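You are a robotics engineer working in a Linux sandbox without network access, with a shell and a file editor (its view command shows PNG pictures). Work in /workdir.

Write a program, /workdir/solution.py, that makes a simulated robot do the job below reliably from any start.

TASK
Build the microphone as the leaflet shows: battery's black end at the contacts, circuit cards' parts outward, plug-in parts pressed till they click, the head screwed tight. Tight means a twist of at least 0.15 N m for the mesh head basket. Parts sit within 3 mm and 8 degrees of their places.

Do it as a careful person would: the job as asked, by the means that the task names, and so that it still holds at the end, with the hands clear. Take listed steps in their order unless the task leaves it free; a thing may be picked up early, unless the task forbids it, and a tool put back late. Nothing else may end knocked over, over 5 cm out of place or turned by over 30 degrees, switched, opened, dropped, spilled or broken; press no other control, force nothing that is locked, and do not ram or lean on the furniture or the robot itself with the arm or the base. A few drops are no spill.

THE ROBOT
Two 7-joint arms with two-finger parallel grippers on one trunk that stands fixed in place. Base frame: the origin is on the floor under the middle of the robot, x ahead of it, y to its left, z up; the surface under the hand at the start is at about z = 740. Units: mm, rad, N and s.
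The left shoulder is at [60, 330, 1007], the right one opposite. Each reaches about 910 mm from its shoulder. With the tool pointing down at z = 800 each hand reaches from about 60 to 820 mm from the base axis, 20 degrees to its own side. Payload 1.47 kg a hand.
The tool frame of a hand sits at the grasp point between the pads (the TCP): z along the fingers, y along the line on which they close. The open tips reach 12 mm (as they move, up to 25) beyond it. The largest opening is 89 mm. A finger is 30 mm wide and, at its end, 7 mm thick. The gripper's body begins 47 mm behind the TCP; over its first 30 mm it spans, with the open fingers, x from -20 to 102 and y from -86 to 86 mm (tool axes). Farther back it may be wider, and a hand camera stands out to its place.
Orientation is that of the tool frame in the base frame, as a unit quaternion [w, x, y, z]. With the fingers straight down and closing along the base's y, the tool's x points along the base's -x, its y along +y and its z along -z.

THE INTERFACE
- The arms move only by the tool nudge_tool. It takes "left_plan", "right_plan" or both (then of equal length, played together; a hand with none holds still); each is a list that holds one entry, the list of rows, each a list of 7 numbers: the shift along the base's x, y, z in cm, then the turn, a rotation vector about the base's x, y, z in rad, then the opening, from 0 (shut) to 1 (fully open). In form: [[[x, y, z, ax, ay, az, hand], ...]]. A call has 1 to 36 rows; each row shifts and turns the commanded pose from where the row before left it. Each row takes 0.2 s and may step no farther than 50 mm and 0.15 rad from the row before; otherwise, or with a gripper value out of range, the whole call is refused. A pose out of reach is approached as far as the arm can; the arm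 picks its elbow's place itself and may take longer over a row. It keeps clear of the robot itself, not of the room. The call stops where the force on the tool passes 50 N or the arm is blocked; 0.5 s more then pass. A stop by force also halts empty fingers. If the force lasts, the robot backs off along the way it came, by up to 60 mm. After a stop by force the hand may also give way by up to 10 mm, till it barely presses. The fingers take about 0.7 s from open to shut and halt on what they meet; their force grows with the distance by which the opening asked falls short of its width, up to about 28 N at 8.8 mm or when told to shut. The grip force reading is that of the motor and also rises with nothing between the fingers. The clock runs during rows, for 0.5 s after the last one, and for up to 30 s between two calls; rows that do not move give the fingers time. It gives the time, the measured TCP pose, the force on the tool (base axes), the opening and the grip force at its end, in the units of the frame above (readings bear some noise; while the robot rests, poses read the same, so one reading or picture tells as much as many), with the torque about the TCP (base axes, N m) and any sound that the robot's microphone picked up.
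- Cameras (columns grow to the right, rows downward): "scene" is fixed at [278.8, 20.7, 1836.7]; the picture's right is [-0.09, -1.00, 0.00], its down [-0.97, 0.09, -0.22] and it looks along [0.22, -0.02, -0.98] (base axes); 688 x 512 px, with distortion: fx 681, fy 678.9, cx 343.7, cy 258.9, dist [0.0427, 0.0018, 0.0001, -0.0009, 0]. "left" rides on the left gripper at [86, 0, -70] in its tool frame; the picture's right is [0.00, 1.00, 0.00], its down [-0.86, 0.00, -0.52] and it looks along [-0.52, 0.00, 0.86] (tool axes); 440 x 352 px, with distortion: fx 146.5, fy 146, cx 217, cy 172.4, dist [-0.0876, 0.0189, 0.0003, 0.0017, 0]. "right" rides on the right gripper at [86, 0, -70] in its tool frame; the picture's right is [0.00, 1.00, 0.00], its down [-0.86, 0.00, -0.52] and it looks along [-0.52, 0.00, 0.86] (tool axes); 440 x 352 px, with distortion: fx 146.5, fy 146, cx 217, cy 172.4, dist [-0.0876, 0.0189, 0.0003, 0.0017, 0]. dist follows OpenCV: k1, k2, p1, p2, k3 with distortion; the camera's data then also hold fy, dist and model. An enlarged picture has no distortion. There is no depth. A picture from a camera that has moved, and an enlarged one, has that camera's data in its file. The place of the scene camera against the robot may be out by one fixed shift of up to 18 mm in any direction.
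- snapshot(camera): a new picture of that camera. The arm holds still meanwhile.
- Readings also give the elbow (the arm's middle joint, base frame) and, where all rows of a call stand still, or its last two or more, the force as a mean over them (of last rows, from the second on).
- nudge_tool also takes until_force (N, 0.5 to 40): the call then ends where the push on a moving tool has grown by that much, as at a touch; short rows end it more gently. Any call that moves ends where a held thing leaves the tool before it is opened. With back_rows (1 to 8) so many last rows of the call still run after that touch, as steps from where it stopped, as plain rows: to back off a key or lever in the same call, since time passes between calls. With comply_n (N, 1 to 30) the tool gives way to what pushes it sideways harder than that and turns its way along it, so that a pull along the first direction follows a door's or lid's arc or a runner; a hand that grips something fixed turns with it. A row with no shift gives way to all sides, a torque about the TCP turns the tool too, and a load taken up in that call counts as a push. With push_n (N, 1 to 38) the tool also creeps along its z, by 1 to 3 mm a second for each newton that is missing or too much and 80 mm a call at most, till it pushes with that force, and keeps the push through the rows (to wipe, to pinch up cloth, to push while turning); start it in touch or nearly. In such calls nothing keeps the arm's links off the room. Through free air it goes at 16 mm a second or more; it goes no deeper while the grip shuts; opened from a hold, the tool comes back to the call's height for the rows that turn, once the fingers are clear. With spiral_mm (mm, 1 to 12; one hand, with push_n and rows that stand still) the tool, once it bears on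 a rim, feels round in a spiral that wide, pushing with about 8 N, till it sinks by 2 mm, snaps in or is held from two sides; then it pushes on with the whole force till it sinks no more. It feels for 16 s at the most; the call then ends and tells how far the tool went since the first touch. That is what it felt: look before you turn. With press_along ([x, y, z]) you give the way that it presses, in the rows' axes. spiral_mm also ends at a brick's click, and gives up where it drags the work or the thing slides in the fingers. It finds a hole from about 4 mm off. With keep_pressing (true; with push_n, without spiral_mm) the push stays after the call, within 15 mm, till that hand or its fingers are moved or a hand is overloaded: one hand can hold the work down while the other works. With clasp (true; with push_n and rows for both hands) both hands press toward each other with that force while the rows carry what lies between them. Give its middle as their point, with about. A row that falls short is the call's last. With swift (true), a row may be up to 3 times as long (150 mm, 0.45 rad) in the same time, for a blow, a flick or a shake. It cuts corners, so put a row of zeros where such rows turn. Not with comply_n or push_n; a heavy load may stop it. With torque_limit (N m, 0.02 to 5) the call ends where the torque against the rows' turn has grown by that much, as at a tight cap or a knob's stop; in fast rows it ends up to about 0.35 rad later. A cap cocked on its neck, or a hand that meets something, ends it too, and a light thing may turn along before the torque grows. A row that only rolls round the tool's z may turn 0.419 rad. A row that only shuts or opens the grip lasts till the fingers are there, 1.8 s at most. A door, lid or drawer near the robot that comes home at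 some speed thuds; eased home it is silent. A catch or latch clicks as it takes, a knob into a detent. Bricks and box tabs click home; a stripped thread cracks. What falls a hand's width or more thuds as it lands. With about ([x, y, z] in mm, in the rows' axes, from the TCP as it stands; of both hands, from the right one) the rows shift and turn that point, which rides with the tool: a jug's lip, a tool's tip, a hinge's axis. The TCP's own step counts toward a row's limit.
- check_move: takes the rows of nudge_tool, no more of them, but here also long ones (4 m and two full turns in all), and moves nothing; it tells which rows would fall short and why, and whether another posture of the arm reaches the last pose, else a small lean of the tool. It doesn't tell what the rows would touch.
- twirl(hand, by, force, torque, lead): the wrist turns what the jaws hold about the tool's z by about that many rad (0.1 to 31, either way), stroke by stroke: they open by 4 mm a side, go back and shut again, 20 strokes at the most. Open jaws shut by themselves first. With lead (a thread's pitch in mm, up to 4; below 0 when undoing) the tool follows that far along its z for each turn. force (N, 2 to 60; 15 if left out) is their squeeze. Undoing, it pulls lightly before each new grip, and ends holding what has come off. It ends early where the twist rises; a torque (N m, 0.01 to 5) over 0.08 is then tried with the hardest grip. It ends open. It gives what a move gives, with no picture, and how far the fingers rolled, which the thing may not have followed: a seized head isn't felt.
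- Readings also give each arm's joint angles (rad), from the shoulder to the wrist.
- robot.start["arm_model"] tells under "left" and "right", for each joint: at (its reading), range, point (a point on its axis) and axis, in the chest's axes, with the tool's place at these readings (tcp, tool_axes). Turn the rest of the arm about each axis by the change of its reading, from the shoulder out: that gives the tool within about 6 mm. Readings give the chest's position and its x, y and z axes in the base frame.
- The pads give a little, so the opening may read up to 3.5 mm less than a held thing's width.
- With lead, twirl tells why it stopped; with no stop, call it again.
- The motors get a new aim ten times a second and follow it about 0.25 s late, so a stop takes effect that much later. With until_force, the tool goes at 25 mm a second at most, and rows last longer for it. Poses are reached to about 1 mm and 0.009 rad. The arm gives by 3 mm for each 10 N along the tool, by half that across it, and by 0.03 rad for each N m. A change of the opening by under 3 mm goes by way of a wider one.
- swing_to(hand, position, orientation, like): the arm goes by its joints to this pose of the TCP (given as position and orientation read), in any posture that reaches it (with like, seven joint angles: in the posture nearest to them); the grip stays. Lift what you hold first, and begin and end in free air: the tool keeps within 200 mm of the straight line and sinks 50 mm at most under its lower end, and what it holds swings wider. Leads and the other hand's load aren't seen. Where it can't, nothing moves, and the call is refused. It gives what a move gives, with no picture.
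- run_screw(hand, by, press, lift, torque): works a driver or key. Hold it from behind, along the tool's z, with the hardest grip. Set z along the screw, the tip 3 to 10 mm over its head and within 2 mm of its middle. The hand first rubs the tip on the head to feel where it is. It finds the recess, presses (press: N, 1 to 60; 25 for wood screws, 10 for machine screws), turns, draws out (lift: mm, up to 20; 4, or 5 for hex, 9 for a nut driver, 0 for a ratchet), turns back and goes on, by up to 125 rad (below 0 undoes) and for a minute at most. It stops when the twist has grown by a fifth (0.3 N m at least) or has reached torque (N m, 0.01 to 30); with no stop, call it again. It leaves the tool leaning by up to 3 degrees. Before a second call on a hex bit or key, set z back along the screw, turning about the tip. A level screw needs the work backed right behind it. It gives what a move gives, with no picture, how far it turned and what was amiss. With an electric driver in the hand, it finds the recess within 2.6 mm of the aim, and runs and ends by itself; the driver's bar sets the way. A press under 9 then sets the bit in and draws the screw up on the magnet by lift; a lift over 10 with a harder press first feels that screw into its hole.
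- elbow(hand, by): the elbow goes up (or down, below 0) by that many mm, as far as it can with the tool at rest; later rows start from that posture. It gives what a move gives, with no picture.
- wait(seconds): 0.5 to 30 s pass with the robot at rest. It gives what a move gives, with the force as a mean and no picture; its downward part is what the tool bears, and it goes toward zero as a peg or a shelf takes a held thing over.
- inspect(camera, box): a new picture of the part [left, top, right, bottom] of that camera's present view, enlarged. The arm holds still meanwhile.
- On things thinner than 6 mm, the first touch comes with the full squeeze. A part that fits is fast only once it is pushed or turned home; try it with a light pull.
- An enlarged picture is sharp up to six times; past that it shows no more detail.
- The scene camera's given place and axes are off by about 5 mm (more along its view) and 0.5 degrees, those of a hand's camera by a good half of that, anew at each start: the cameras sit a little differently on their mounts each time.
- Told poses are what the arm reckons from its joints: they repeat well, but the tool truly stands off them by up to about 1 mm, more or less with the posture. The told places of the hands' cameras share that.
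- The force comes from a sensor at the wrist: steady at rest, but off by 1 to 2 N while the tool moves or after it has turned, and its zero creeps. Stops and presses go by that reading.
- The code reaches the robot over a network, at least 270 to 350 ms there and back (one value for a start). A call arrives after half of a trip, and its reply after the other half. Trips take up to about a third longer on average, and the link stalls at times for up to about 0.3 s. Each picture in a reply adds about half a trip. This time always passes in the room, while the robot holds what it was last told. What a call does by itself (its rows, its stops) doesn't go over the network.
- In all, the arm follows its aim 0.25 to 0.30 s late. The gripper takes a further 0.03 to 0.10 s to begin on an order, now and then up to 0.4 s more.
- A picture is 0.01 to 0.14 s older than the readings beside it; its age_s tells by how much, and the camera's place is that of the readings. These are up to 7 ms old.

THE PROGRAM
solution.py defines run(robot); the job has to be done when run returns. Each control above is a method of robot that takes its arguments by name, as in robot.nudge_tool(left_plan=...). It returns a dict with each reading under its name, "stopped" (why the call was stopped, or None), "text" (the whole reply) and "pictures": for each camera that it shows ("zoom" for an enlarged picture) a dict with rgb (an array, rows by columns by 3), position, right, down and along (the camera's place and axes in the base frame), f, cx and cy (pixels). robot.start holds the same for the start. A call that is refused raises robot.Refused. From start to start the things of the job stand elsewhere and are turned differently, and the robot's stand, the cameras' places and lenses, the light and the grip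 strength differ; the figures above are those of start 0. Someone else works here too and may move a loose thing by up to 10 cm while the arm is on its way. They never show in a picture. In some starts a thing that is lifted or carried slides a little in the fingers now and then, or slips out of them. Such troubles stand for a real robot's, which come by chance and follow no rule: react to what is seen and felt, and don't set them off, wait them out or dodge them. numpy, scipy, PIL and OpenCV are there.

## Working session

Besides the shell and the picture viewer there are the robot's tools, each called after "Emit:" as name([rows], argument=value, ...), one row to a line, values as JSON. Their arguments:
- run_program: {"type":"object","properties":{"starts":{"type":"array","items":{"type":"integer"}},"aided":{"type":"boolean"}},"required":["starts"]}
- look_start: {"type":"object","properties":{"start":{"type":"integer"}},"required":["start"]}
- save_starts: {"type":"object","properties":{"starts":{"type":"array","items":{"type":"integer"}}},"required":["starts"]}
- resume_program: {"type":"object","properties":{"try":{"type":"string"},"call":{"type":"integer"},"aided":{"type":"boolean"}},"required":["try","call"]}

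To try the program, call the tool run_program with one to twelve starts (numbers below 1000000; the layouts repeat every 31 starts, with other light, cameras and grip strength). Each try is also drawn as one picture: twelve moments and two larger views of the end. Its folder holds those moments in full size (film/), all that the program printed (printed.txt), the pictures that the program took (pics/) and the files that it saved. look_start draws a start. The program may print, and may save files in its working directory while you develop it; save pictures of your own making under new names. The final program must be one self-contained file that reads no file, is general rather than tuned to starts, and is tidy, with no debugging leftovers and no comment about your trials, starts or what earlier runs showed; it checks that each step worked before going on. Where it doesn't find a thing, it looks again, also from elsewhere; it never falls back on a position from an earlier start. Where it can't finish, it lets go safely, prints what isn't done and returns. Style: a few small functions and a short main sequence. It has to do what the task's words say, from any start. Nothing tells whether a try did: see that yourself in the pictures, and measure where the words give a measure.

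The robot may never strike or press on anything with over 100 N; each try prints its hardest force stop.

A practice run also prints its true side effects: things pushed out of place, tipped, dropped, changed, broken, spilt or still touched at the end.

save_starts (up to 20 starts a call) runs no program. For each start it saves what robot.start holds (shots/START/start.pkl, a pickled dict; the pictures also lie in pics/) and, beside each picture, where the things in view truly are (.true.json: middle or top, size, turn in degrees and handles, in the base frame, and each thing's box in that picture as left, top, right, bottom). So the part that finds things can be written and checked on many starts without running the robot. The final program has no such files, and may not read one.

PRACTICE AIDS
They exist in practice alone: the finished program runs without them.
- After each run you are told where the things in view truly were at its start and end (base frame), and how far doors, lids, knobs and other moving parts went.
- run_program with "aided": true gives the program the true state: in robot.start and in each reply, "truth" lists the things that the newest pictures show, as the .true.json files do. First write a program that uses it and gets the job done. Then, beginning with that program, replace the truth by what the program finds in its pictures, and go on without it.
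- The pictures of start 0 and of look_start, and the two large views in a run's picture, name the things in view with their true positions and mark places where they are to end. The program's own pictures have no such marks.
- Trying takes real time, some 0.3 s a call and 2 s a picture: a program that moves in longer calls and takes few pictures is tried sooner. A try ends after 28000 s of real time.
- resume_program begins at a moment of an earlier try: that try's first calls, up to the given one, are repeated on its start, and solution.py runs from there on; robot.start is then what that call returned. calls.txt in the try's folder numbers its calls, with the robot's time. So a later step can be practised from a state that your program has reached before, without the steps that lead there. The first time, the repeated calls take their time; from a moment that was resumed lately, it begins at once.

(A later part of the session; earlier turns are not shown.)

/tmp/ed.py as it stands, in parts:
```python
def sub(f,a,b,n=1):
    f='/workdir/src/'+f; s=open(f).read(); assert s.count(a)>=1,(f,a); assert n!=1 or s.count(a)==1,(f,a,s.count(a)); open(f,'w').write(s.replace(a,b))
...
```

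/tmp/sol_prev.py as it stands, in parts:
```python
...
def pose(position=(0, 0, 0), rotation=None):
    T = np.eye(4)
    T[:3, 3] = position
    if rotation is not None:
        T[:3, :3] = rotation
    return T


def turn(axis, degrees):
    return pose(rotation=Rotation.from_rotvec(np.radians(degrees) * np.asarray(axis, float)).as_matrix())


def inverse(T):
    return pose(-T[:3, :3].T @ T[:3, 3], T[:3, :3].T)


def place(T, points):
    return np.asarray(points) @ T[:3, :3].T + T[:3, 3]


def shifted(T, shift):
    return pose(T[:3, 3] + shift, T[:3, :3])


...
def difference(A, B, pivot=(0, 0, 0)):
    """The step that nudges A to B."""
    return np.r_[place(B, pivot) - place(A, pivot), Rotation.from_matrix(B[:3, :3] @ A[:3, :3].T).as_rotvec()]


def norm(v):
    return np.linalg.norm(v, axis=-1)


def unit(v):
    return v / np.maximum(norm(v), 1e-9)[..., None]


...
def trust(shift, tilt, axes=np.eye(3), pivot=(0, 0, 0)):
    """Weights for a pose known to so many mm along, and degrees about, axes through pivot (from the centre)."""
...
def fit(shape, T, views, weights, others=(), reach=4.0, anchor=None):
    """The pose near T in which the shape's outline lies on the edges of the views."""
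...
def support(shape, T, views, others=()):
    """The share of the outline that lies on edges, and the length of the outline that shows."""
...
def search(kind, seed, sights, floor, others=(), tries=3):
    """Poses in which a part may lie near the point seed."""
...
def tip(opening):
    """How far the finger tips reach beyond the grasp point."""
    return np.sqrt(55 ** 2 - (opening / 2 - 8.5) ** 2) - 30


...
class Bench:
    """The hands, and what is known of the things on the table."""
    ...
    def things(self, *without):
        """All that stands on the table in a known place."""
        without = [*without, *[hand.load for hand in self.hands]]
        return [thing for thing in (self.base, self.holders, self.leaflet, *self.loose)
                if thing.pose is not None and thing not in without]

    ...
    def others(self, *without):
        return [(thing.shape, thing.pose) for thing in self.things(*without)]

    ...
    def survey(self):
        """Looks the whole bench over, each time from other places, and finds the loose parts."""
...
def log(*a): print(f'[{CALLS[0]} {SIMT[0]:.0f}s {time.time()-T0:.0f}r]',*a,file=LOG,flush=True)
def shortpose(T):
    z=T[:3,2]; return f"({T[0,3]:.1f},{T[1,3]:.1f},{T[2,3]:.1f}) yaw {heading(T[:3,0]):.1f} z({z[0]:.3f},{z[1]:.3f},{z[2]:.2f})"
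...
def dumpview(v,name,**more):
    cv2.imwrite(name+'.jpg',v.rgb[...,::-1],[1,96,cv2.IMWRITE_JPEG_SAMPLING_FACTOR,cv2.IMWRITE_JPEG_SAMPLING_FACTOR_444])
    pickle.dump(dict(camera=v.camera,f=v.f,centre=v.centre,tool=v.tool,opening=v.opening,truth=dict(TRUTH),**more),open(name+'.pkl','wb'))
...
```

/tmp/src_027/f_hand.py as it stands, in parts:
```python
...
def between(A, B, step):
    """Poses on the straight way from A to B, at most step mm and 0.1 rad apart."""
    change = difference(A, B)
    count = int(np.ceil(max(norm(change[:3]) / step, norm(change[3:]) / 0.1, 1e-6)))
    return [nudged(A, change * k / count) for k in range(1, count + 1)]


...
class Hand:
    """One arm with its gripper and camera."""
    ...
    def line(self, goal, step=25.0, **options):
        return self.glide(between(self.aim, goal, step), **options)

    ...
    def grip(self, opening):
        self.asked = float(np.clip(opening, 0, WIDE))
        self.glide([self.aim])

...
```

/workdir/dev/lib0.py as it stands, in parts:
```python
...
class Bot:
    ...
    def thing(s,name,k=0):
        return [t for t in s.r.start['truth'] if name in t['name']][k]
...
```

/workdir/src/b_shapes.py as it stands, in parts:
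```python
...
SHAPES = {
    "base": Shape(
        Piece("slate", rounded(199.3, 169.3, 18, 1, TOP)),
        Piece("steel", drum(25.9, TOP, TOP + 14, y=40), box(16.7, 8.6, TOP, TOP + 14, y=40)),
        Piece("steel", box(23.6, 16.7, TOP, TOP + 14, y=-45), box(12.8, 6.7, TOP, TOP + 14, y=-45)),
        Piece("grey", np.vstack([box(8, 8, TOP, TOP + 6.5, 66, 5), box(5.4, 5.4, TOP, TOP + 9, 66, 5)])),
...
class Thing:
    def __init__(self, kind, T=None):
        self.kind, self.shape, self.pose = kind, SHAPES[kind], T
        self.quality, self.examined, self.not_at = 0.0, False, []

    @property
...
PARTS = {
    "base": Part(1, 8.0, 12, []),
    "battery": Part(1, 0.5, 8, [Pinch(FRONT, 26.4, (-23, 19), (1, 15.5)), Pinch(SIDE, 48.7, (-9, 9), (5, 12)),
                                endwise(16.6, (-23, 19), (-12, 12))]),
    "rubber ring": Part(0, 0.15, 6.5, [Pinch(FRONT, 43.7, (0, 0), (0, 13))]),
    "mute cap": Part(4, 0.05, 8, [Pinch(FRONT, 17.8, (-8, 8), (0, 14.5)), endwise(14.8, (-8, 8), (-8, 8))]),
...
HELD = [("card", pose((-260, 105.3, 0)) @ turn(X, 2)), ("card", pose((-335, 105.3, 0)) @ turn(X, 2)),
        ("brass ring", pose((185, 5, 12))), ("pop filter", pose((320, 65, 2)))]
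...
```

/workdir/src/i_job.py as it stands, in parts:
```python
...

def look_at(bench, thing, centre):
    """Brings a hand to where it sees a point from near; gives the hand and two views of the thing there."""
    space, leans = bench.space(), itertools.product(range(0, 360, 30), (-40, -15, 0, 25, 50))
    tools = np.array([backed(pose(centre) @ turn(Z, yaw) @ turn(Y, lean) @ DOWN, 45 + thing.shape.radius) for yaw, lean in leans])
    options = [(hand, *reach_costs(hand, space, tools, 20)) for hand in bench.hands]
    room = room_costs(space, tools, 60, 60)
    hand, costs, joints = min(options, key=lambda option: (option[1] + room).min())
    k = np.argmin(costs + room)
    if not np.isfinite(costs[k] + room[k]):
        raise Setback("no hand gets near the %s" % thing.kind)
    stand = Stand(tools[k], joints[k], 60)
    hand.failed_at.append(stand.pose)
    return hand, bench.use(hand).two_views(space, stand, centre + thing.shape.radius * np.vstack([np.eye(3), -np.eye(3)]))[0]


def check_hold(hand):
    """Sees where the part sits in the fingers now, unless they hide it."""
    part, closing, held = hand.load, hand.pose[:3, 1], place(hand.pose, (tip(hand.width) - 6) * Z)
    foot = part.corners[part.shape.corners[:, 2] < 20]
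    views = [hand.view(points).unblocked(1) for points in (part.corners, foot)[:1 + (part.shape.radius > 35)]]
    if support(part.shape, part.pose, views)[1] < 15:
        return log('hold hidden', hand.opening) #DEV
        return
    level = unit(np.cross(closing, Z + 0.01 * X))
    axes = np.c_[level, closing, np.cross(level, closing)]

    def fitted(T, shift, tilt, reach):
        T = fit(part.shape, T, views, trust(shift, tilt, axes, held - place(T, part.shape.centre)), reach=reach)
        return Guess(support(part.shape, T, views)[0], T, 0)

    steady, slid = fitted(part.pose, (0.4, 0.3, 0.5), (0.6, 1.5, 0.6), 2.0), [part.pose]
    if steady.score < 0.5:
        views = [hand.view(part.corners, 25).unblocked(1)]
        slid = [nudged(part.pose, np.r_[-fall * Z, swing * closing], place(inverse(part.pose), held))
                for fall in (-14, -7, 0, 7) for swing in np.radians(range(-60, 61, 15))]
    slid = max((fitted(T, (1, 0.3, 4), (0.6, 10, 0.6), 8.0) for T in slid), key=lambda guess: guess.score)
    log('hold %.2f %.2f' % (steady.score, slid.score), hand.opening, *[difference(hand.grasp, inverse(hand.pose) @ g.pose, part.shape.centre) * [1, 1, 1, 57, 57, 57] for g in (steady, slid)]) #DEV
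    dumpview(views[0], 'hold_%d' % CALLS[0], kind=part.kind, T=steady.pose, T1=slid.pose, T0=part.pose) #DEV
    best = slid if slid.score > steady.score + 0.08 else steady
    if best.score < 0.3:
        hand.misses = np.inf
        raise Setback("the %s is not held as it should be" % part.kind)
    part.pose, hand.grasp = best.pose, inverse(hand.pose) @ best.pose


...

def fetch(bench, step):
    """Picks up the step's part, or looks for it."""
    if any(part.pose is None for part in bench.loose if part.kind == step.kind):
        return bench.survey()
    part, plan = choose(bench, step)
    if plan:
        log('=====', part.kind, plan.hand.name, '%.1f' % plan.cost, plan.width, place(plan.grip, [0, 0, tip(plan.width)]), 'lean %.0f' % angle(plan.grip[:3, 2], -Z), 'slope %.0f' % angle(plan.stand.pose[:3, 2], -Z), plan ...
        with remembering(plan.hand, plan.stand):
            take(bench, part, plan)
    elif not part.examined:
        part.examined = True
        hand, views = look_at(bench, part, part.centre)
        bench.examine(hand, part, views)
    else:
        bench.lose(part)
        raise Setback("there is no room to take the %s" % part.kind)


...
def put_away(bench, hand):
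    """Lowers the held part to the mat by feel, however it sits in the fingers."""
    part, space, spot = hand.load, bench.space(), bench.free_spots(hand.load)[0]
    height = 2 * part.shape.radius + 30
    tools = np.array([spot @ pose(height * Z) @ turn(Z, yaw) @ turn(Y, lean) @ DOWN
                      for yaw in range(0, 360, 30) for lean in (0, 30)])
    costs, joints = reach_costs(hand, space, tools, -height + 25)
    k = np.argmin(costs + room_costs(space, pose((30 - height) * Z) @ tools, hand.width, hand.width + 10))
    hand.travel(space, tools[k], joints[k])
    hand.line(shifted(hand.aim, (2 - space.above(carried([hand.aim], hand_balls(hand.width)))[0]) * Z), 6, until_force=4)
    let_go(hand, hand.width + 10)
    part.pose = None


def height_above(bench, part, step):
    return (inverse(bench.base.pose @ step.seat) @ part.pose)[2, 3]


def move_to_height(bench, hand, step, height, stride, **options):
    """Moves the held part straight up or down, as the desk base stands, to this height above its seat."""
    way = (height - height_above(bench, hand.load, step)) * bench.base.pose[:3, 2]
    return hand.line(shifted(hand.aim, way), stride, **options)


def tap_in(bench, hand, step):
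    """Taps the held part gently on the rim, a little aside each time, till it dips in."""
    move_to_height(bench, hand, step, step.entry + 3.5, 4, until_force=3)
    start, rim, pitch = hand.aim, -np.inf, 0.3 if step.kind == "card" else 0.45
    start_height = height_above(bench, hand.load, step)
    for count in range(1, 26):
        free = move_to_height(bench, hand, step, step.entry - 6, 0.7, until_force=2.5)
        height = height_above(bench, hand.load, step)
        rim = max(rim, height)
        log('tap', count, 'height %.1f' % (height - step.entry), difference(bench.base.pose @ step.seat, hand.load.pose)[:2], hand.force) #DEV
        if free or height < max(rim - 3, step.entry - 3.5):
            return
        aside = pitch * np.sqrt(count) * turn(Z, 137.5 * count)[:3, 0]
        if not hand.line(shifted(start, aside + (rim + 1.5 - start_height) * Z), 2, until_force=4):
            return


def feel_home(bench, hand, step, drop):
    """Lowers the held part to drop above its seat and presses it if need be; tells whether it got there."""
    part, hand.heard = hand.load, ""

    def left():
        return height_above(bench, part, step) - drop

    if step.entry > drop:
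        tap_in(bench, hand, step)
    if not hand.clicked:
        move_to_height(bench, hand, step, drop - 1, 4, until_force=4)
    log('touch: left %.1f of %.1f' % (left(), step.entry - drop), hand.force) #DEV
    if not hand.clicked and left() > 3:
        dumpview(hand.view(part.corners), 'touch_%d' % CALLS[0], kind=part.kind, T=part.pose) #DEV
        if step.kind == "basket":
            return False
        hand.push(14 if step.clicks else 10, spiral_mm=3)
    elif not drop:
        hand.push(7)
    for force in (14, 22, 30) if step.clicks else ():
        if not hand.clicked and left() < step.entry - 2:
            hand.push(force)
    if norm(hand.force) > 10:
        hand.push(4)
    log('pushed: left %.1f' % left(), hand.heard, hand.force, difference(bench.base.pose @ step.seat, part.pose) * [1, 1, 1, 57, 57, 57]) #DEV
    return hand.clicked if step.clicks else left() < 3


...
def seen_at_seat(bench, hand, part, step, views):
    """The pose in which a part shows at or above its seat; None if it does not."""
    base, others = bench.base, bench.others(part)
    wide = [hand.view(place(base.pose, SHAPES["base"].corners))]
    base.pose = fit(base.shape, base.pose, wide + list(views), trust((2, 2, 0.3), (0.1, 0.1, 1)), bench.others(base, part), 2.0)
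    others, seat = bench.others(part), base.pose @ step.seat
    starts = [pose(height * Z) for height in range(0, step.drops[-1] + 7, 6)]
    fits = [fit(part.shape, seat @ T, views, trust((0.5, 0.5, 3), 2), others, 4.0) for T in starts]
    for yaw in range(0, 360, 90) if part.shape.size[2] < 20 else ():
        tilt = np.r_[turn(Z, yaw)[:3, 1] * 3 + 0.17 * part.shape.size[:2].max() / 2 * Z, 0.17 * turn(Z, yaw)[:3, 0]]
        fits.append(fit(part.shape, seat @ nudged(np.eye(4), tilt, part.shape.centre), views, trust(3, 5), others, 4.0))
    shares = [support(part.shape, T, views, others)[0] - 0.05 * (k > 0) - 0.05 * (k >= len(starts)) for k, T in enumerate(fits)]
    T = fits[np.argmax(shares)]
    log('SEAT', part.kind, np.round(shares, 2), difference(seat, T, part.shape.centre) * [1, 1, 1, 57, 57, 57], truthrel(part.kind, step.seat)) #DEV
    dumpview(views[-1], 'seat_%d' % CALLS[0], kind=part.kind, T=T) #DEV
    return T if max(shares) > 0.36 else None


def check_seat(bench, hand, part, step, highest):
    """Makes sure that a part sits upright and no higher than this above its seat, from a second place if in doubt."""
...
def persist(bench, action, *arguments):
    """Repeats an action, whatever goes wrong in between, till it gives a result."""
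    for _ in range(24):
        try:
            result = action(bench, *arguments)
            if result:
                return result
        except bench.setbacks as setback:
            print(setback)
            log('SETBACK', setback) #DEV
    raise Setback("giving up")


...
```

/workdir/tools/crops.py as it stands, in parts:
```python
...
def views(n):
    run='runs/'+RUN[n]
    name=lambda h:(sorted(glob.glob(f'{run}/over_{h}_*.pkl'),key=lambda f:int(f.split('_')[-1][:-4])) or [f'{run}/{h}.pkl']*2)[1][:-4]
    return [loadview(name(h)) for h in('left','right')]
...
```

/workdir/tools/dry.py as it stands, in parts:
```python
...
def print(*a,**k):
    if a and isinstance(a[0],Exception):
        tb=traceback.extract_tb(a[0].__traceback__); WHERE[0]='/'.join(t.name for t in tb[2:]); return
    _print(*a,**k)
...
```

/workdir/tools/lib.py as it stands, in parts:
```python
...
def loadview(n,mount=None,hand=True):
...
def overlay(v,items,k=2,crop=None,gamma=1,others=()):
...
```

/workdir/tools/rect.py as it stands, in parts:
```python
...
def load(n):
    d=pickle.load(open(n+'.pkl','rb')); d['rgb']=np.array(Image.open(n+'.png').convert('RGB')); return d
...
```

```bash
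cd /workdir && sed -n '/STATE 11 /,/STATE 12 /p' runs/028_start12/log.txt | grep " tap " | head -14 | cut -d']' -f2- | tr '\n' ';' | sed 's/height//g;s/  */ /g'; echo; for s in 3 9 14 10 4; do python3 - <<E
import re
L=open('runs/028_start$s/log.txt').read().split('\n'); k=None; taps=[]
for l in L:
    m=re.search(r'===== ([a-z ]+?) (left|right) (.*)',l)
    if m: k=m[1]+' '+m[2]+' '+m[3]
    m=re.search(r'\[(\d+) .* tap (\d+) height (\S+) \[ *(\S+) +(\S+) *\]',l)
    if m: taps.append(m.groups())
    if 'touch: left' in l:
        if len(taps)>7: print($s,k,'call',taps[0][0],'\n   ',' '.join(f'{t[2]}({float(t[3]):.1f},{float(t[4]):.1f})' for t in taps)); show=True
        else: show=False
        taps=[]
    if 'pushed' in l and show: print('   ',l[:150])
E
done
```

```text
 tap 1 0.4 [ 0.45 -0.32] [ 0. -0.3 0.8]; tap 2 0.6 [0.15 1.78] [ 0.1 -0.1 1. ]; tap 3 0.2 [0.13 0.5 ] [ 0.1 -0.3 0.9]; tap 4 0.6 [0.24 1.36] [ 0.1 -0.2 1. ]; tap 5 0.5 [-0.42 1.04] [ 0.3 -0.1 0.9]; tap 6 0.6 [0.97 0.18] [ 0.1 -0.1 0.8]; tap 7 0.5 [-0.33 1.98] [0.1 0. 0.9]; tap 8 0.4 [-0.03 0.17] [ 0.1 -0.3 0.8]; tap 9 0.3 [1.07 1.47] [ 0.1 -0.1 0.9]; tap 10 0.5 [-0.43 2.08] [ 1. -0.4 0.4]; tap 11 -3.0 [ 0.4 -1.72] [ 1.1 -1.7 -1.6]; tap 1 -2.4 [-0.37 -1.4 ] [-0.3 -0.6 0.3]; tap 2 -0.8 [-0.77 1.11] [ 0. -0.2 1.2]; tap 3 -3.9 [-0.48 -1.83] [-0.4 -0.3 -0.2];
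3 rubber ring left 1.7 43.7 [0.   8.04 7.39] lean 15 slope 3 63.7 call 145 
    1.0(-0.2,-0.3) 0.8(-1.1,-0.8) 1.6(-0.3,-1.3) 0.9(0.0,-0.6) 0.7(-1.2,-0.7) 1.5(0.3,-1.6) -0.0(-0.5,0.3) 1.5(-1.6,-1.5) 1.3(1.4,-1.1) 0.2(-1.8,0.6) 1.3(0.2,-2.8) -7.1(-0.2,0.9)
    [169 295s 415r] pushed: left 1.2  [-2.6  1.7  6.6] [ 0.    0.74  1.16 -0.16 -0.19 -0.06]
3 deck left 1.0 43 [1.   1.   6.46] lean 15 slope 14 63 call 431 
    1.7(0.1,-0.3) 1.7(-0.5,-1.5) 1.6(0.2,-1.1) 1.4(1.1,-0.7) 1.9(-0.5,-1.6) 1.3(0.7,-1.5) 1.7(0.4,-0.5) 1.6(-0.8,-2.1) 1.1(1.4,-1.1) 1.5(-1.1,-0.8) 1.8(0.8,-2.2) 1.3(0.8,-0.0) 1.4(-1.0,-1.8) 1.6(1.3,-1.8) 1.8(-0.2,0.5) 1.5(-0.2,-3.5) 1.3(1.2,0.8) 1.7(-1.2,-1.3) 1.6(1.1,-2.7) 1.0(1.1,0.6) 1.5(-1.3,-2.3) 1.0(1.8,-1.3) 1.7(-1.2,-0.3) 1.6(0.4,-2.7) 0.9(1.4,0.5)
    [483 850s 841r] pushed: left -0.1 snap [0.1 0.  0.5] [ 0.99 -0.32 -0.08 -0.44 -0.34  3.84]
9 battery right 4.4 48.7 [-6.16  0.   13.83] lean 30 slope 30 68.7 call 127 
    -3.4(0.1,0.3) -3.5(-0.5,-0.1) -3.3(0.3,-0.4) -3.4(0.3,0.6) -3.5(-0.5,-0.1) -3.4(0.4,-0.0) -3.4(-0.3,0.5) -3.1(-0.1,-1.1)
    [143 255s 408r] pushed: left 2.4  [-0.4 -0.1  0.2] [ 0.4  -0.11  8.4   0.11  0.21  0.03]
9 battery cover right 1.1 63.6 [-12.22   0.    15.1 ] lean 30 slope 32 83.6 call 278 
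    0.9(-0.1,0.3) 1.1(-0.9,1.4) 1.1(-0.3,0.2) 0.8(-0.1,1.5) 1.3(-1.2,0.8) 1.3(-0.0,0.2) 1.1(-0.2,1.4) 1.2(-1.3,0.6) 1.1(1.0,1.0) 1.2(-1.8,1.6) 1.3(-0.3,-0.8) 1.0(0.5,2.6) 0.9(-2.1,-0.5) 1.0(1.2,1.0) 1.1(-1.4,2.1) 1.2(-1.0,-0.8) 1.0(1.3,2.0) 1.0(-2.6,1.1) -5.8(0.4,-0.8)
    [316 554s 646r] pushed: left 0.2 snap [-4.1 -1.8  6.6] [ 0.49 -0.35  0.24 -0.07 -0.23  0.24]
14 battery cover left 1.0 40.6 [ 0.   14.   12.34] lean 30 slope 25 60.6 call 248 
    0.2(-0.1,-0.4) 0.6(0.1,0.6) 0.2(-0.0,-0.1) 0.4(0.4,0.9) 0.2(-0.6,0.2) 0.5(1.3,-0.0) 0.4(0.6,1.1) -0.6(-0.8,-0.8) 0.6(1.5,0.7) 0.4(-0.7,0.8) 0.8(0.6,-1.0) 0.4(0.9,1.4) -0.2(-1.4,-0.7) 0.5(1.7,0.7) 0.5(-0.3,1.8) -0.2(-0.5,-1.2) 0.4(1.7,0.9) 0.3(-1.7,0.9) 0.2(1.2,-1.5) 0.4(0.6,2.5) -5.3(-1.4,-1.0)
    [290 513s 585r] pushed: left 0.3 snap [0.  0.9 7.4] [-0.69 -0.49  0.32 -0.01 -0.3   0.41]
10 frame left 0.9 16 [ 0.  0. 58.] lean 0 slope 0 36 call 324 
    -2.2(0.0,0.3) -0.9(0.2,-0.4) 0.5(1.0,-1.9) -0.2(0.7,0.1) -1.2(0.3,0.3) 0.8(0.5,-2.3) -2.1(-0.1,0.7) -0.1(0.4,-0.7) -0.4(0.5,-0.7) -1.9(-0.2,0.5) 0.2(1.1,-1.1) 0.5(1.7,0.2) 0.7(-0.4,-1.6) 0.7(1.6,-0.6) -6.3(-0.6,0.8)
    [354 640s 739r] pushed: left 0.5 snap [-1.   0.3  5. ] [-0.49  0.99  0.46  0.01  0.24  0.26]
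4 mute cap right 0.9 17.8 [ 0.   -3.88  6.29] lean 15 slope 5 37.8 call 170 
    -3.4(-0.6,-0.7) -1.6(-0.2,-0.4) -0.7(0.0,-0.4) 1.6(0.3,4.1) -1.0(-0.5,-0.7) 1.5(-0.5,1.3) 1.5(-0.3,1.4) -4.0(-0.4,-0.4)
    [187 339s 471r] pushed: left 1.8 snap [ 0.1 -0.4  0.5] [-0.23 -0.75  1.81 -0.09  0.09 -0.1 ]
4 card left 1.0 2 [ 5.05 -0.   54.68] lean 15 slope 15 22 call 311 
    -0.7(-0.4,-0.4) -0.4(0.0,1.4) -0.5(-0.0,0.8) -0.5(-0.1,1.7) -0.4(-0.6,0.7) -0.6(0.4,1.3) -0.4(-0.4,1.3) -0.4(-0.6,0.0) -0.5(0.4,2.5) -0.5(-0.8,1.1) -0.4(0.3,0.7) -0.5(-0.0,1.5) -0.4(-0.5,0.7) -0.7(0.4,1.0) -0.5(-0.4,2.0) -0.5(-0.8,-0.1) -0.6(1.1,1.2) -0.7(-1.0,2.7) -0.4(0.2,-0.2) -0.4(0.3,1.7) -0.5(-1.6,0.6) -0.4(1.7,1.1) -0.6(-1.4,1.9) -0.4(0.0,-0.4) -0.4(1.0,2.3)
    [363 652s 723r] pushed: left 40.5  [ 0.8 -1.4  7.8] [-2.47  0.09 62.48 -0.28 -0.62 -0.88]
```

```bash
cd /workdir && sed -n '/STATE 13 /,/STATE 14 /p' runs/028_start9/log.txt | grep -v "went\|arrive\|relay spot\|nudge_tool\|survey" | cut -c1-170 | awk '!/tighten/ || (++n%4==1)' | tail -42
```

```text
[630 1124s 1105r] STATE 13 at call 630
[630 1124s 1108r] ===== basket right 1.2 50.8 [ 0.    9.26 19.47] lean 30 slope 30 70.8
[635 1139s 1118r] examine basket ['5084/0.59', '5235/0.60'] 15 sup 0.58 (779.0,-454.0,749.8) yaw -25.4 z(-0.004,-0.004,1.00) [ 1.13  0.52 -4.71  1.41  1.67  0.02]
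[638 1150s 1122r] at part [ 0.09 -0.67 -0.63] [ 0.   0.  -0.1]
[642 1153s 1127r] hold 0.67 0.77 50.7 [ 0.16 -0.03 -0.4   0.08  0.4  -0.11] [ 0.57 -0.02 -0.83  0.06  0.3  -0.08]
[650 1167s 1141r] hold 0.75 0.75 50.7 [ 0.06 -0.08  0.01 -0.02 -0.04  0.09] [ 0.09 -0.07 -0.01 -0.01  0.03  0.08]
[650 1167s 1142r] refit base [0.58 0.56] [ 0.54  1.28 -0.43  0.28 -0.02 -0.02] [ 0.13 -0.57  0.22] (708.1,-53.3,748.7) yaw -179.4 z(-0.001,-0.002,1.00)
[656 1180s 1149r] touch: left 0.5 of 0.0 [-0.3 -2.4 -0.1]
[656 1180s 1149r] pushed: left 0.5  [-0.3 -2.4 -0.1] [-0.34 -1.21  7.51 -0.18  0.66 -0.1 ]
[660 1183s 1152r] SEAT basket [0.51 0.53 0.39] [-0.05 -0.77  5.81 -0.17 -0.08  0.88] TRUE off [-0.7  -0.01  5.65] yaw -17 tilt 0 foot 148
[661 1183s 1153r] SEATED basket TRUE off [-0.7  -0.01  5.65] yaw -17 tilt 0 foot 148
[661 1183s 1154r] screw plan 0.07626695755088253 right 25
[666 1196s 1159r] basket seen [-0.05 -1.24  1.77  0.    0.    0.  ] (0.47645703774344283, 549.8060484692267)
[670 1206s 1168r] stroke 0 twist -0.000 [-1.6  2.7  2.5] 50.7 
[674 1218s 1178r] stroke 1 twist 0.010 [0.7 4.4 2.2] 50.0 
[678 1231s 1190r] stroke 2 twist 0.010 [-1.3  3.2 -2.1] 50.3 
[682 1243s 1200r] stroke 3 twist 0.000 [-2.3  2.2 -0.1] 51.1 
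[686 1256s 1211r] stroke 4 twist -0.020 [-2.4  3.4  0.4] 50.3 
[690 1267s 1222r] stroke 5 twist 0.010 [-1.1  2.3 -0.1] 50.7 
[694 1279s 1233r] stroke 6 twist 0.030 [-3.5  4.2 -0.2] 51.1 
[698 1292s 1247r] stroke 7 twist 0.000 [-1.9  3.1 -0.1] 50.0 
[702 1305s 1260r] stroke 8 twist -0.120 [ 1.1 -0.1 -0.1] 50.3 stopped in row 15 (right hand): the torque grew by the amount asked; t
[706 1314s 1266r]    tighten 1.3 0.120 [ 8.5 -0.6 -0.1]
[710 1318s 1272r]    tighten 6.5 0.090 [ 7.5 -4.   1. ]
[714 1323s 1278r]    tighten 11.7 0.240 [ 8.3 -3.   0.7]
[716 1325s 1281r] stroke 9 twist 0.281 [ 6.5 -3.4  0.4] 50.3 
[720 1328s 1285r] SEAT basket [0.17 0.05 0.04] [-0.19 -1.56  0.51  9.19 -1.37 -0.2 ] TRUE off [-0.3  -0.01  1.65] yaw -24 tilt 0 foot 143
[726 1337s 1290r] SEAT basket [0.26 0.22 0.2 ] [ 0.01 -0.64  0.48 -2.79 -4.24  0.14] TRUE off [-0.3  -0.01  1.65] yaw -24 tilt 0 foot 143
[726 1337s 1290r] SETBACK the basket does not sit in its place
[726 1337s 1291r] screw plan 0.07601485211970732 right 25
[731 1347s 1296r] basket seen [-1.4  -6.81 -1.57  0.    0.    0.  ] (0.5977717087370799, 577.7145691599234)
[737 1357s 1302r] stroke 0 twist -0.170 [-0.5 -0.2  1.3] 51.1 stopped in row 2 (right hand): the torque grew by the amount asked; th
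[742 1363s 1309r]    tighten 2.6 0.280 [ 1.1 -0.2 -0.1]
[743 1364s 1310r] stroke 1 twist 0.340 [ 1.8 -0.2  0.3] 51.1 
[747 1367s 1314r] SEAT basket [0.08 0.05 0.05] [-0.02 -0.33  3.31  1.51  0.12 -0.05] TRUE off [-0.3  -0.01  1.65] yaw -26 tilt 0 foot 143
[753 1378s 1320r] SEAT basket [0.38 0.27 0.24] [ 0.7  -0.99 -2.06  5.71 -1.72  0.34] TRUE off [-0.3  -0.01  1.65] yaw -26 tilt 0 foot 143
[753 1378s 1320r] STATE 14 at call 753
```

```bash
cd /workdir && export OMP_NUM_THREADS=1 OPENBLAS_NUM_THREADS=1 && cat > tools/rehold.py <<'E'
__name__='x'
import sys; args=sys.argv[1:]; sys.argv=['x']
exec(open('/workdir/tools/det.py').read())
# rehold.py GLOB : steady fit against a loose one, from dumped hold views
ims=[]
for f in sorted(sum([glob.glob('runs/'+a+'.pkl') for a in args],[])):
    v=loadview(f[:-4]); d=v.d; sh=SHAPES[d['kind']]; tool=v.tool; closing=tool[:3,1]; held=place(tool,(tip(v.opening)-6)*Z)
    level=unit(np.cross(closing,Z+.01*X)); axes=np.c_[level,closing,np.cross(level,closing)]
    def fitted(T,shift,tilt,reach):
        T=fit(sh,T,[v],trust(shift,tilt,axes,held-place(T,sh.centre)),reach=reach); return support(sh,T,[v])[0],T
    st=fitted(d['T0'],(.4,.3,.5),(.6,1.5,.6),2.); sl=fitted(d['T0'],(1,.3,4),(.6,10,.6),8.); lo=fitted(d['T0'],(2,.3,4),(5,10,5),8.)
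    rel=lambda T:difference(inverse(tool)@st[1],inverse(tool)@T)*[1,1,1,57,57,57]
    if max(lo[0],sl[0])>st[0]+.08 or len(args)>1 or '*' not in args[0]: print(f[5:-4],d['kind'],'%.2f %.2f %.2f'%(st[0],sl[0],lo[0]),rel(sl[1]).round(1),rel(lo[1]).round(1),flush=True)
    ims+=[cv2.resize(overlay(v,[(sh,T)],2,None,.65),(640,512),interpolation=cv2.INTER_AREA) for T in (st[1],lo[1])][:2*(len(ims)<4)]
cv2.imwrite('view/a.png',np.vstack([np.hstack(ims[i:i+2]) for i in range(0,len(ims),2)])[...,::-1])
E
python3 tools/rehold.py '028_start*/hold_*'; python3 tools/rehold.py 028_start12/hold_557 028_start12/hold_550
```

```text
028_start12/hold_161 mute cap 0.81 0.89 0.91 [ 0.5 -0.  -0.1  0.   3.3 -0. ] [ 0.2  0.   0.2 -0.1  3.3  0.1]
028_start12/hold_408 tube 0.70 0.86 0.92 [-2.3 -0.1  2.5 -0.4 -0.3  0.4] [-1.7 -0.1  0.3 -0.  -2.5 -0.1]
028_start12/hold_557 capsule 0.58 0.61 0.80 [ 0.4  0.  -0.4  0.  -0.1  0. ] [ 0.6  2.7 -0.9 -0.2  0.1  6.2]
028_start12/hold_600 capsule 0.11 0.27 0.27 [ -3.4   0.1 -13.3   0.1  31.4   0.1] [ -3.6   1.6 -13.1  -1.   31.3   3.9]
028_start14/hold_554 basket 0.58 0.70 0.72 [ 0.6  0.  -0.5 -0.   0.1  0. ] [ 0.7 -0.  -0.6  1.   0.2  0.1]
028_start3/hold_426 deck 0.54 0.72 0.79 [-2.1 -0.2  4.  -0.   1.5  0.2] [-2.2 -0.1  4.  -1.1  1.6  4.9]
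028_start3/hold_566 brass ring 0.72 0.85 0.87 [ 0.6 -0.  -0.6 -0.   0.  -0. ] [ 0.8 -0.  -0.9  0.7  0.1 -0.8]
028_start4/hold_125 rubber ring 0.72 0.81 0.84 [ 0.7  0.  -0.7  0.   0.1  0. ] [ 1.1  0.  -1.1  0.1  0.2  0.2]
028_start4/hold_372 card 0.80 0.96 0.47 [-6.2 -0.1 -2.5  0.  -6.3 -0. ] [ 8.   1.7  2.4 -0.5  7.8 -4. ]
028_start9/hold_116 battery 0.73 0.79 0.84 [-0.1 -0.3 -0.9  0.1 -5.9  0.2] [ 0.2 -0.9 -1.2  1.8 -6.2  1.7]
028_start9/hold_123 battery 0.71 0.82 0.85 [-0.1 -0.2 -0.9  0.1 -6.2  0.2] [ 0.1 -0.7 -1.2  1.2 -6.4  1.2]
028_start9/hold_549 saddle 0.60 0.64 0.89 [-0.1  0.   0.2 -0.  -0.5  0. ] [-0.5  1.1  0.5 -2.7 -1.7  1.3]
028_start9/hold_557 saddle 0.65 0.66 0.82 [-0.3 -0.   0.3  0.  -0.9  0. ] [-0.4  0.8  0.2 -2.  -1.1  1.2]
028_start9/hold_581 capsule 0.65 0.70 0.74 [ 0.8  0.  -0.6  0.   0.7 -0. ] [ 1.4  0.  -1.   0.8  0.9 -0.1]
028_start9/hold_589 capsule 0.68 0.73 0.77 [ 0.7  0.  -0.5 -0.   0.4  0. ] [ 1.4  0.  -1.1  0.6  0.7 -0.1]
028_start9/hold_613 brass ring 0.62 0.87 0.88 [ 0.8  0.  -0.9 -0.  -0.1 -0. ] [ 1.   0.  -1.   0.3 -0.1 -0.2]
028_start9/hold_642 basket 0.61 0.72 0.64 [ 0.5  0.  -0.4 -0.   0.1  0. ] [ 1.2 -0.2 -0.1  2.2  2.7  1.1]
028_start9/hold_98 battery 0.77 0.87 0.89 [ 0.7  0.  -0.7  0.   0.3  0. ] [ 1.   0.  -1.  -0.   0.4 -0. ]
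028_start12/hold_550 capsule 0.80 0.81 0.81 [ 0.3 -0.  -0.4  0.   0.2 -0. ] [ 0.6 -0.  -0.7  0.   0.3  0. ]
028_start12/hold_557 capsule 0.58 0.61 0.80 [ 0.4  0.  -0.4  0.  -0.1  0. ] [ 0.6  2.7 -0.9 -0.2  0.1  6.2]
```

View /workdir/view/a.png

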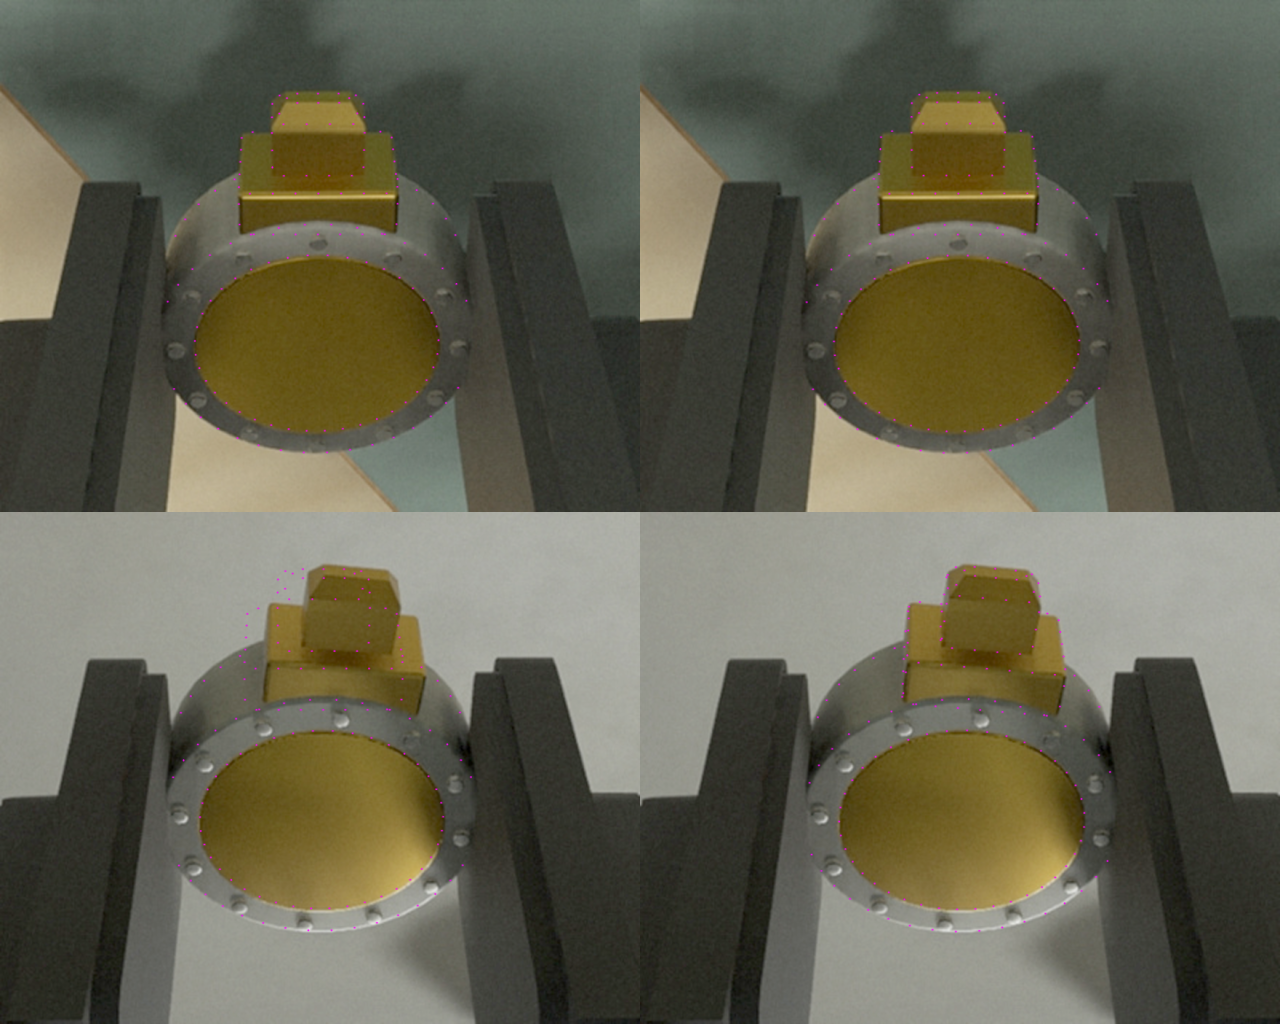

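```bash
cd /workdir && export OMP_NUM_THREADS=1 OPENBLAS_NUM_THREADS=1 && cp -r src /tmp/src_028 && cat > /tmp/e4.py <<'E'
exec(open('/tmp/ed.py').read())
between('i_job.py','''    log('hold %.2f %.2f' ''','''    if best.score < 0.3:''','''    askew = fitted(slid.pose, (1, 0.3, 2), 5, 8.0)
    best, _ = max(zip((steady, slid, askew), (0, 0.08, 0.13)), key=lambda pair: pair[0].score - pair[1])
    log('hold %.2f %.2f %.2f' % (steady.score, slid.score, askew.score), hand.opening, difference(hand.grasp, inverse(hand.pose) @ best.pose, part.shape.centre) * [1, 1, 1, 57, 57, 57]) #DEV
    dumpview(views[0], 'hold_%d' % CALLS[0], kind=part.kind, T=best.pose, T1=slid.pose, T0=part.pose) #DEV
''')
between('i_job.py','def tap_in','def feel_home','''def tap_in(bench, hand, step):
    """Taps the held part gently on the rim, a little aside each time, till it dips in."""
    move_to_height(bench, hand, step, step.entry + 3.5, 4, until_force=3)
    start, start_height = hand.aim, height_above(bench, hand.load, step)
    rim, pitch, aside, drift = -np.inf, 0.3 if step.kind == "card" else 0.45, 0, 0
    for count in range(1, 26):
        free = move_to_height(bench, hand, step, step.entry - 6, 0.7, until_force=2.5)
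        height = height_above(bench, hand.load, step)
        rim = max(rim, height)
        log('tap', count, 'height %.1f' % (height - step.entry), difference(bench.base.pose @ step.seat, hand.load.pose)[:2], hand.force) #DEV
        if free or height < max(rim - 3, step.entry - 3):
            return
        drift += 0.4 * (difference(start, hand.pose, hand.grasp[:3, 3])[:3] - aside) * [1, 1, 0]
        aside = pitch * np.sqrt(count) * turn(Z, 137.5 * count)[:3, 0]
        if not hand.line(shifted(start, aside - drift + (rim + 1.5 - start_height) * Z), 2, until_force=4):
            return


''')
sub('i_job.py','''trust((2, 2, 0.3), (0.1, 0.1, 1)), bench.others(base, part), 2.0)''','''trust((5, 5, 0.3), (0.1, 0.1, 2)), bench.others(base, part), 8.0)''')
sub('i_job.py','''range(0, step.drops[-1] + 7, 6)''','''range(0, step.entry + 6, 6)''')
sub('i_job.py','''max(shares) > 0.36''','''max(shares) > 0.45''')
sub('i_job.py','''    if any(part.pose is None for part in bench.loose if part.kind == step.kind):
        return bench.survey()
''','''    for part in bench.loose:
        if part.kind == step.kind and part.pose is None:
            return seek(bench, part, step)
''')
sub('i_job.py','''def fetch(bench, step):''','''def seek(bench, part, step):
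    """Looks for a lost part, by turns where a survey would miss it and all over the bench; gives it if it is in place."""
    seat, known = bench.base.pose @ step.seat, [thing.pose[:3, 3] for thing in bench.things()]
    holders = [bench.mat @ T for kind, T in HELD if kind == part.kind]
    hideouts = [T for T in holders if norm(known - T[:3, 3]).min() > 10] + [seat]
    if part.lost_at is not None:
        part.leads, part.lost_at = [T for T in hideouts if norm((T[:3, 3] - part.lost_at)[:2]) < 45], None
    if not part.leads:
        part.leads = hideouts
        return bench.survey()
    part.pose, part.examined = part.leads.pop(), False
    log('lead', part.kind, shortpose(part.pose)) #DEV
    if norm(part.pose[:3, 3] - seat[:3, 3]) < 20:
        check_seat(bench, look_at(bench, part)[0], part, step, 9 if step.kind == "basket" else 3)
        return None if step.clicks else part


def fetch(bench, step):''')
sub('i_job.py','''def look_at(bench, thing, centre):
    """Brings a hand to where it sees a point from near; gives the hand and two views of the thing there."""
    space, leans = bench.space(), itertools''','''def look_at(bench, thing):
    """Brings a hand to where it sees a thing from near; gives the hand and two views."""
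    centre, space, leans = thing.centre, bench.space(), itertools''')
sub('i_job.py','look_at(bench, part, part.centre)','look_at(bench, part)',2)
sub('i_job.py','range(24):','range(40):')
sub('b_shapes.py','''        self.quality, self.examined, self.not_at = 0.0, False, []
''','''        self.quality, self.examined = 0.0, False
        self.lost_at, self.not_at, self.leads = None, [], []
''')
sub('f_hand.py','''                part.pose = None
                raise''','''                part.lost_at, part.pose = part.centre, None
                raise''')
E
python3 /tmp/e4.py; cat > dev/drop.py <<'E'
# development only: let parts fall on purpose, to try the recoveries
DROPS={}; RNG=[None]; _glide=Hand.glide; _init=Bench.__init__
def init(s,robot):
    _init(s,robot); RNG[0]=np.random.default_rng(int(abs(robot.start['left_position'][0]*100+robot.start['right_position'][1]*1000))+SEED)
    DROPS.update({k:int(RNG[0].integers(0,7)) for k in PARTS if RNG[0].random()<CHANCE.get(k,CHANCE[0]) and k!='base'}); log('DROPS',DROPS)
Bench.__init__=init
def glide(s,poses,**o):
    if s.load and s.load.kind in DROPS and not o.get('push_n') and s.asked==0:
        DROPS[s.load.kind]-=1
        if DROPS[s.load.kind]<0:
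            del DROPS[s.load.kind]; _glide(s,poses[:RNG[0].integers(len(poses))+1],**o)
            load,s.load=s.load,None; log('DROP',load.kind,load.centre); s.grip(s.width+7); s.grip(0); s.load=load
            _glide(s,[s.aim]); log('   caught again')
    return _glide(s,poses,**o)
Hand.glide=glide
SEED=0; CHANCE={0:.45,'card':1,'pop filter':1,'brass ring':.8,'basket':.8}
E
./build.sh dev/exp2.py dev/drop.py; grep -n "place(hand.pose, (tip" src/i_job.py; sed -n '/^def check_hold/,/^def close_on/p' src/i_job.py | tail -16 | cut -c1-140
```

```text
134:    part, closing, held = hand.load, hand.pose[:3, 1], place(hand.pose, (tip(hand.width) - 6) * Z)
    if steady.score < 0.5:
        views = [hand.view(part.corners, 25).unblocked(1)]
        slid = [nudged(part.pose, np.r_[-fall * Z, swing * closing], place(inverse(part.pose), held))
                for fall in (-14, -7, 0, 7) for swing in np.radians(range(-60, 61, 15))]
    slid = max((fitted(T, (1, 0.3, 4), (0.6, 10, 0.6), 8.0) for T in slid), key=lambda guess: guess.score)
    askew = fitted(slid.pose, (1, 0.3, 2), 5, 8.0)
    best, _ = max(zip((steady, slid, askew), (0, 0.08, 0.13)), key=lambda pair: pair[0].score - pair[1])
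    log('hold %.2f %.2f %.2f' % (steady.score, slid.score, askew.score), hand.opening, difference(hand.grasp, inverse(hand.pose) @ best.pose
    dumpview(views[0], 'hold_%d' % CALLS[0], kind=part.kind, T=best.pose, T1=slid.pose, T0=part.pose) #DEV
    if best.score < 0.3:
        hand.misses = np.inf
        raise Setback("the %s is not held as it should be" % part.kind)
    part.pose, hand.grasp = best.pose, inverse(hand.pose) @ best.pose


def close_on(hand, part, goal, width):
```

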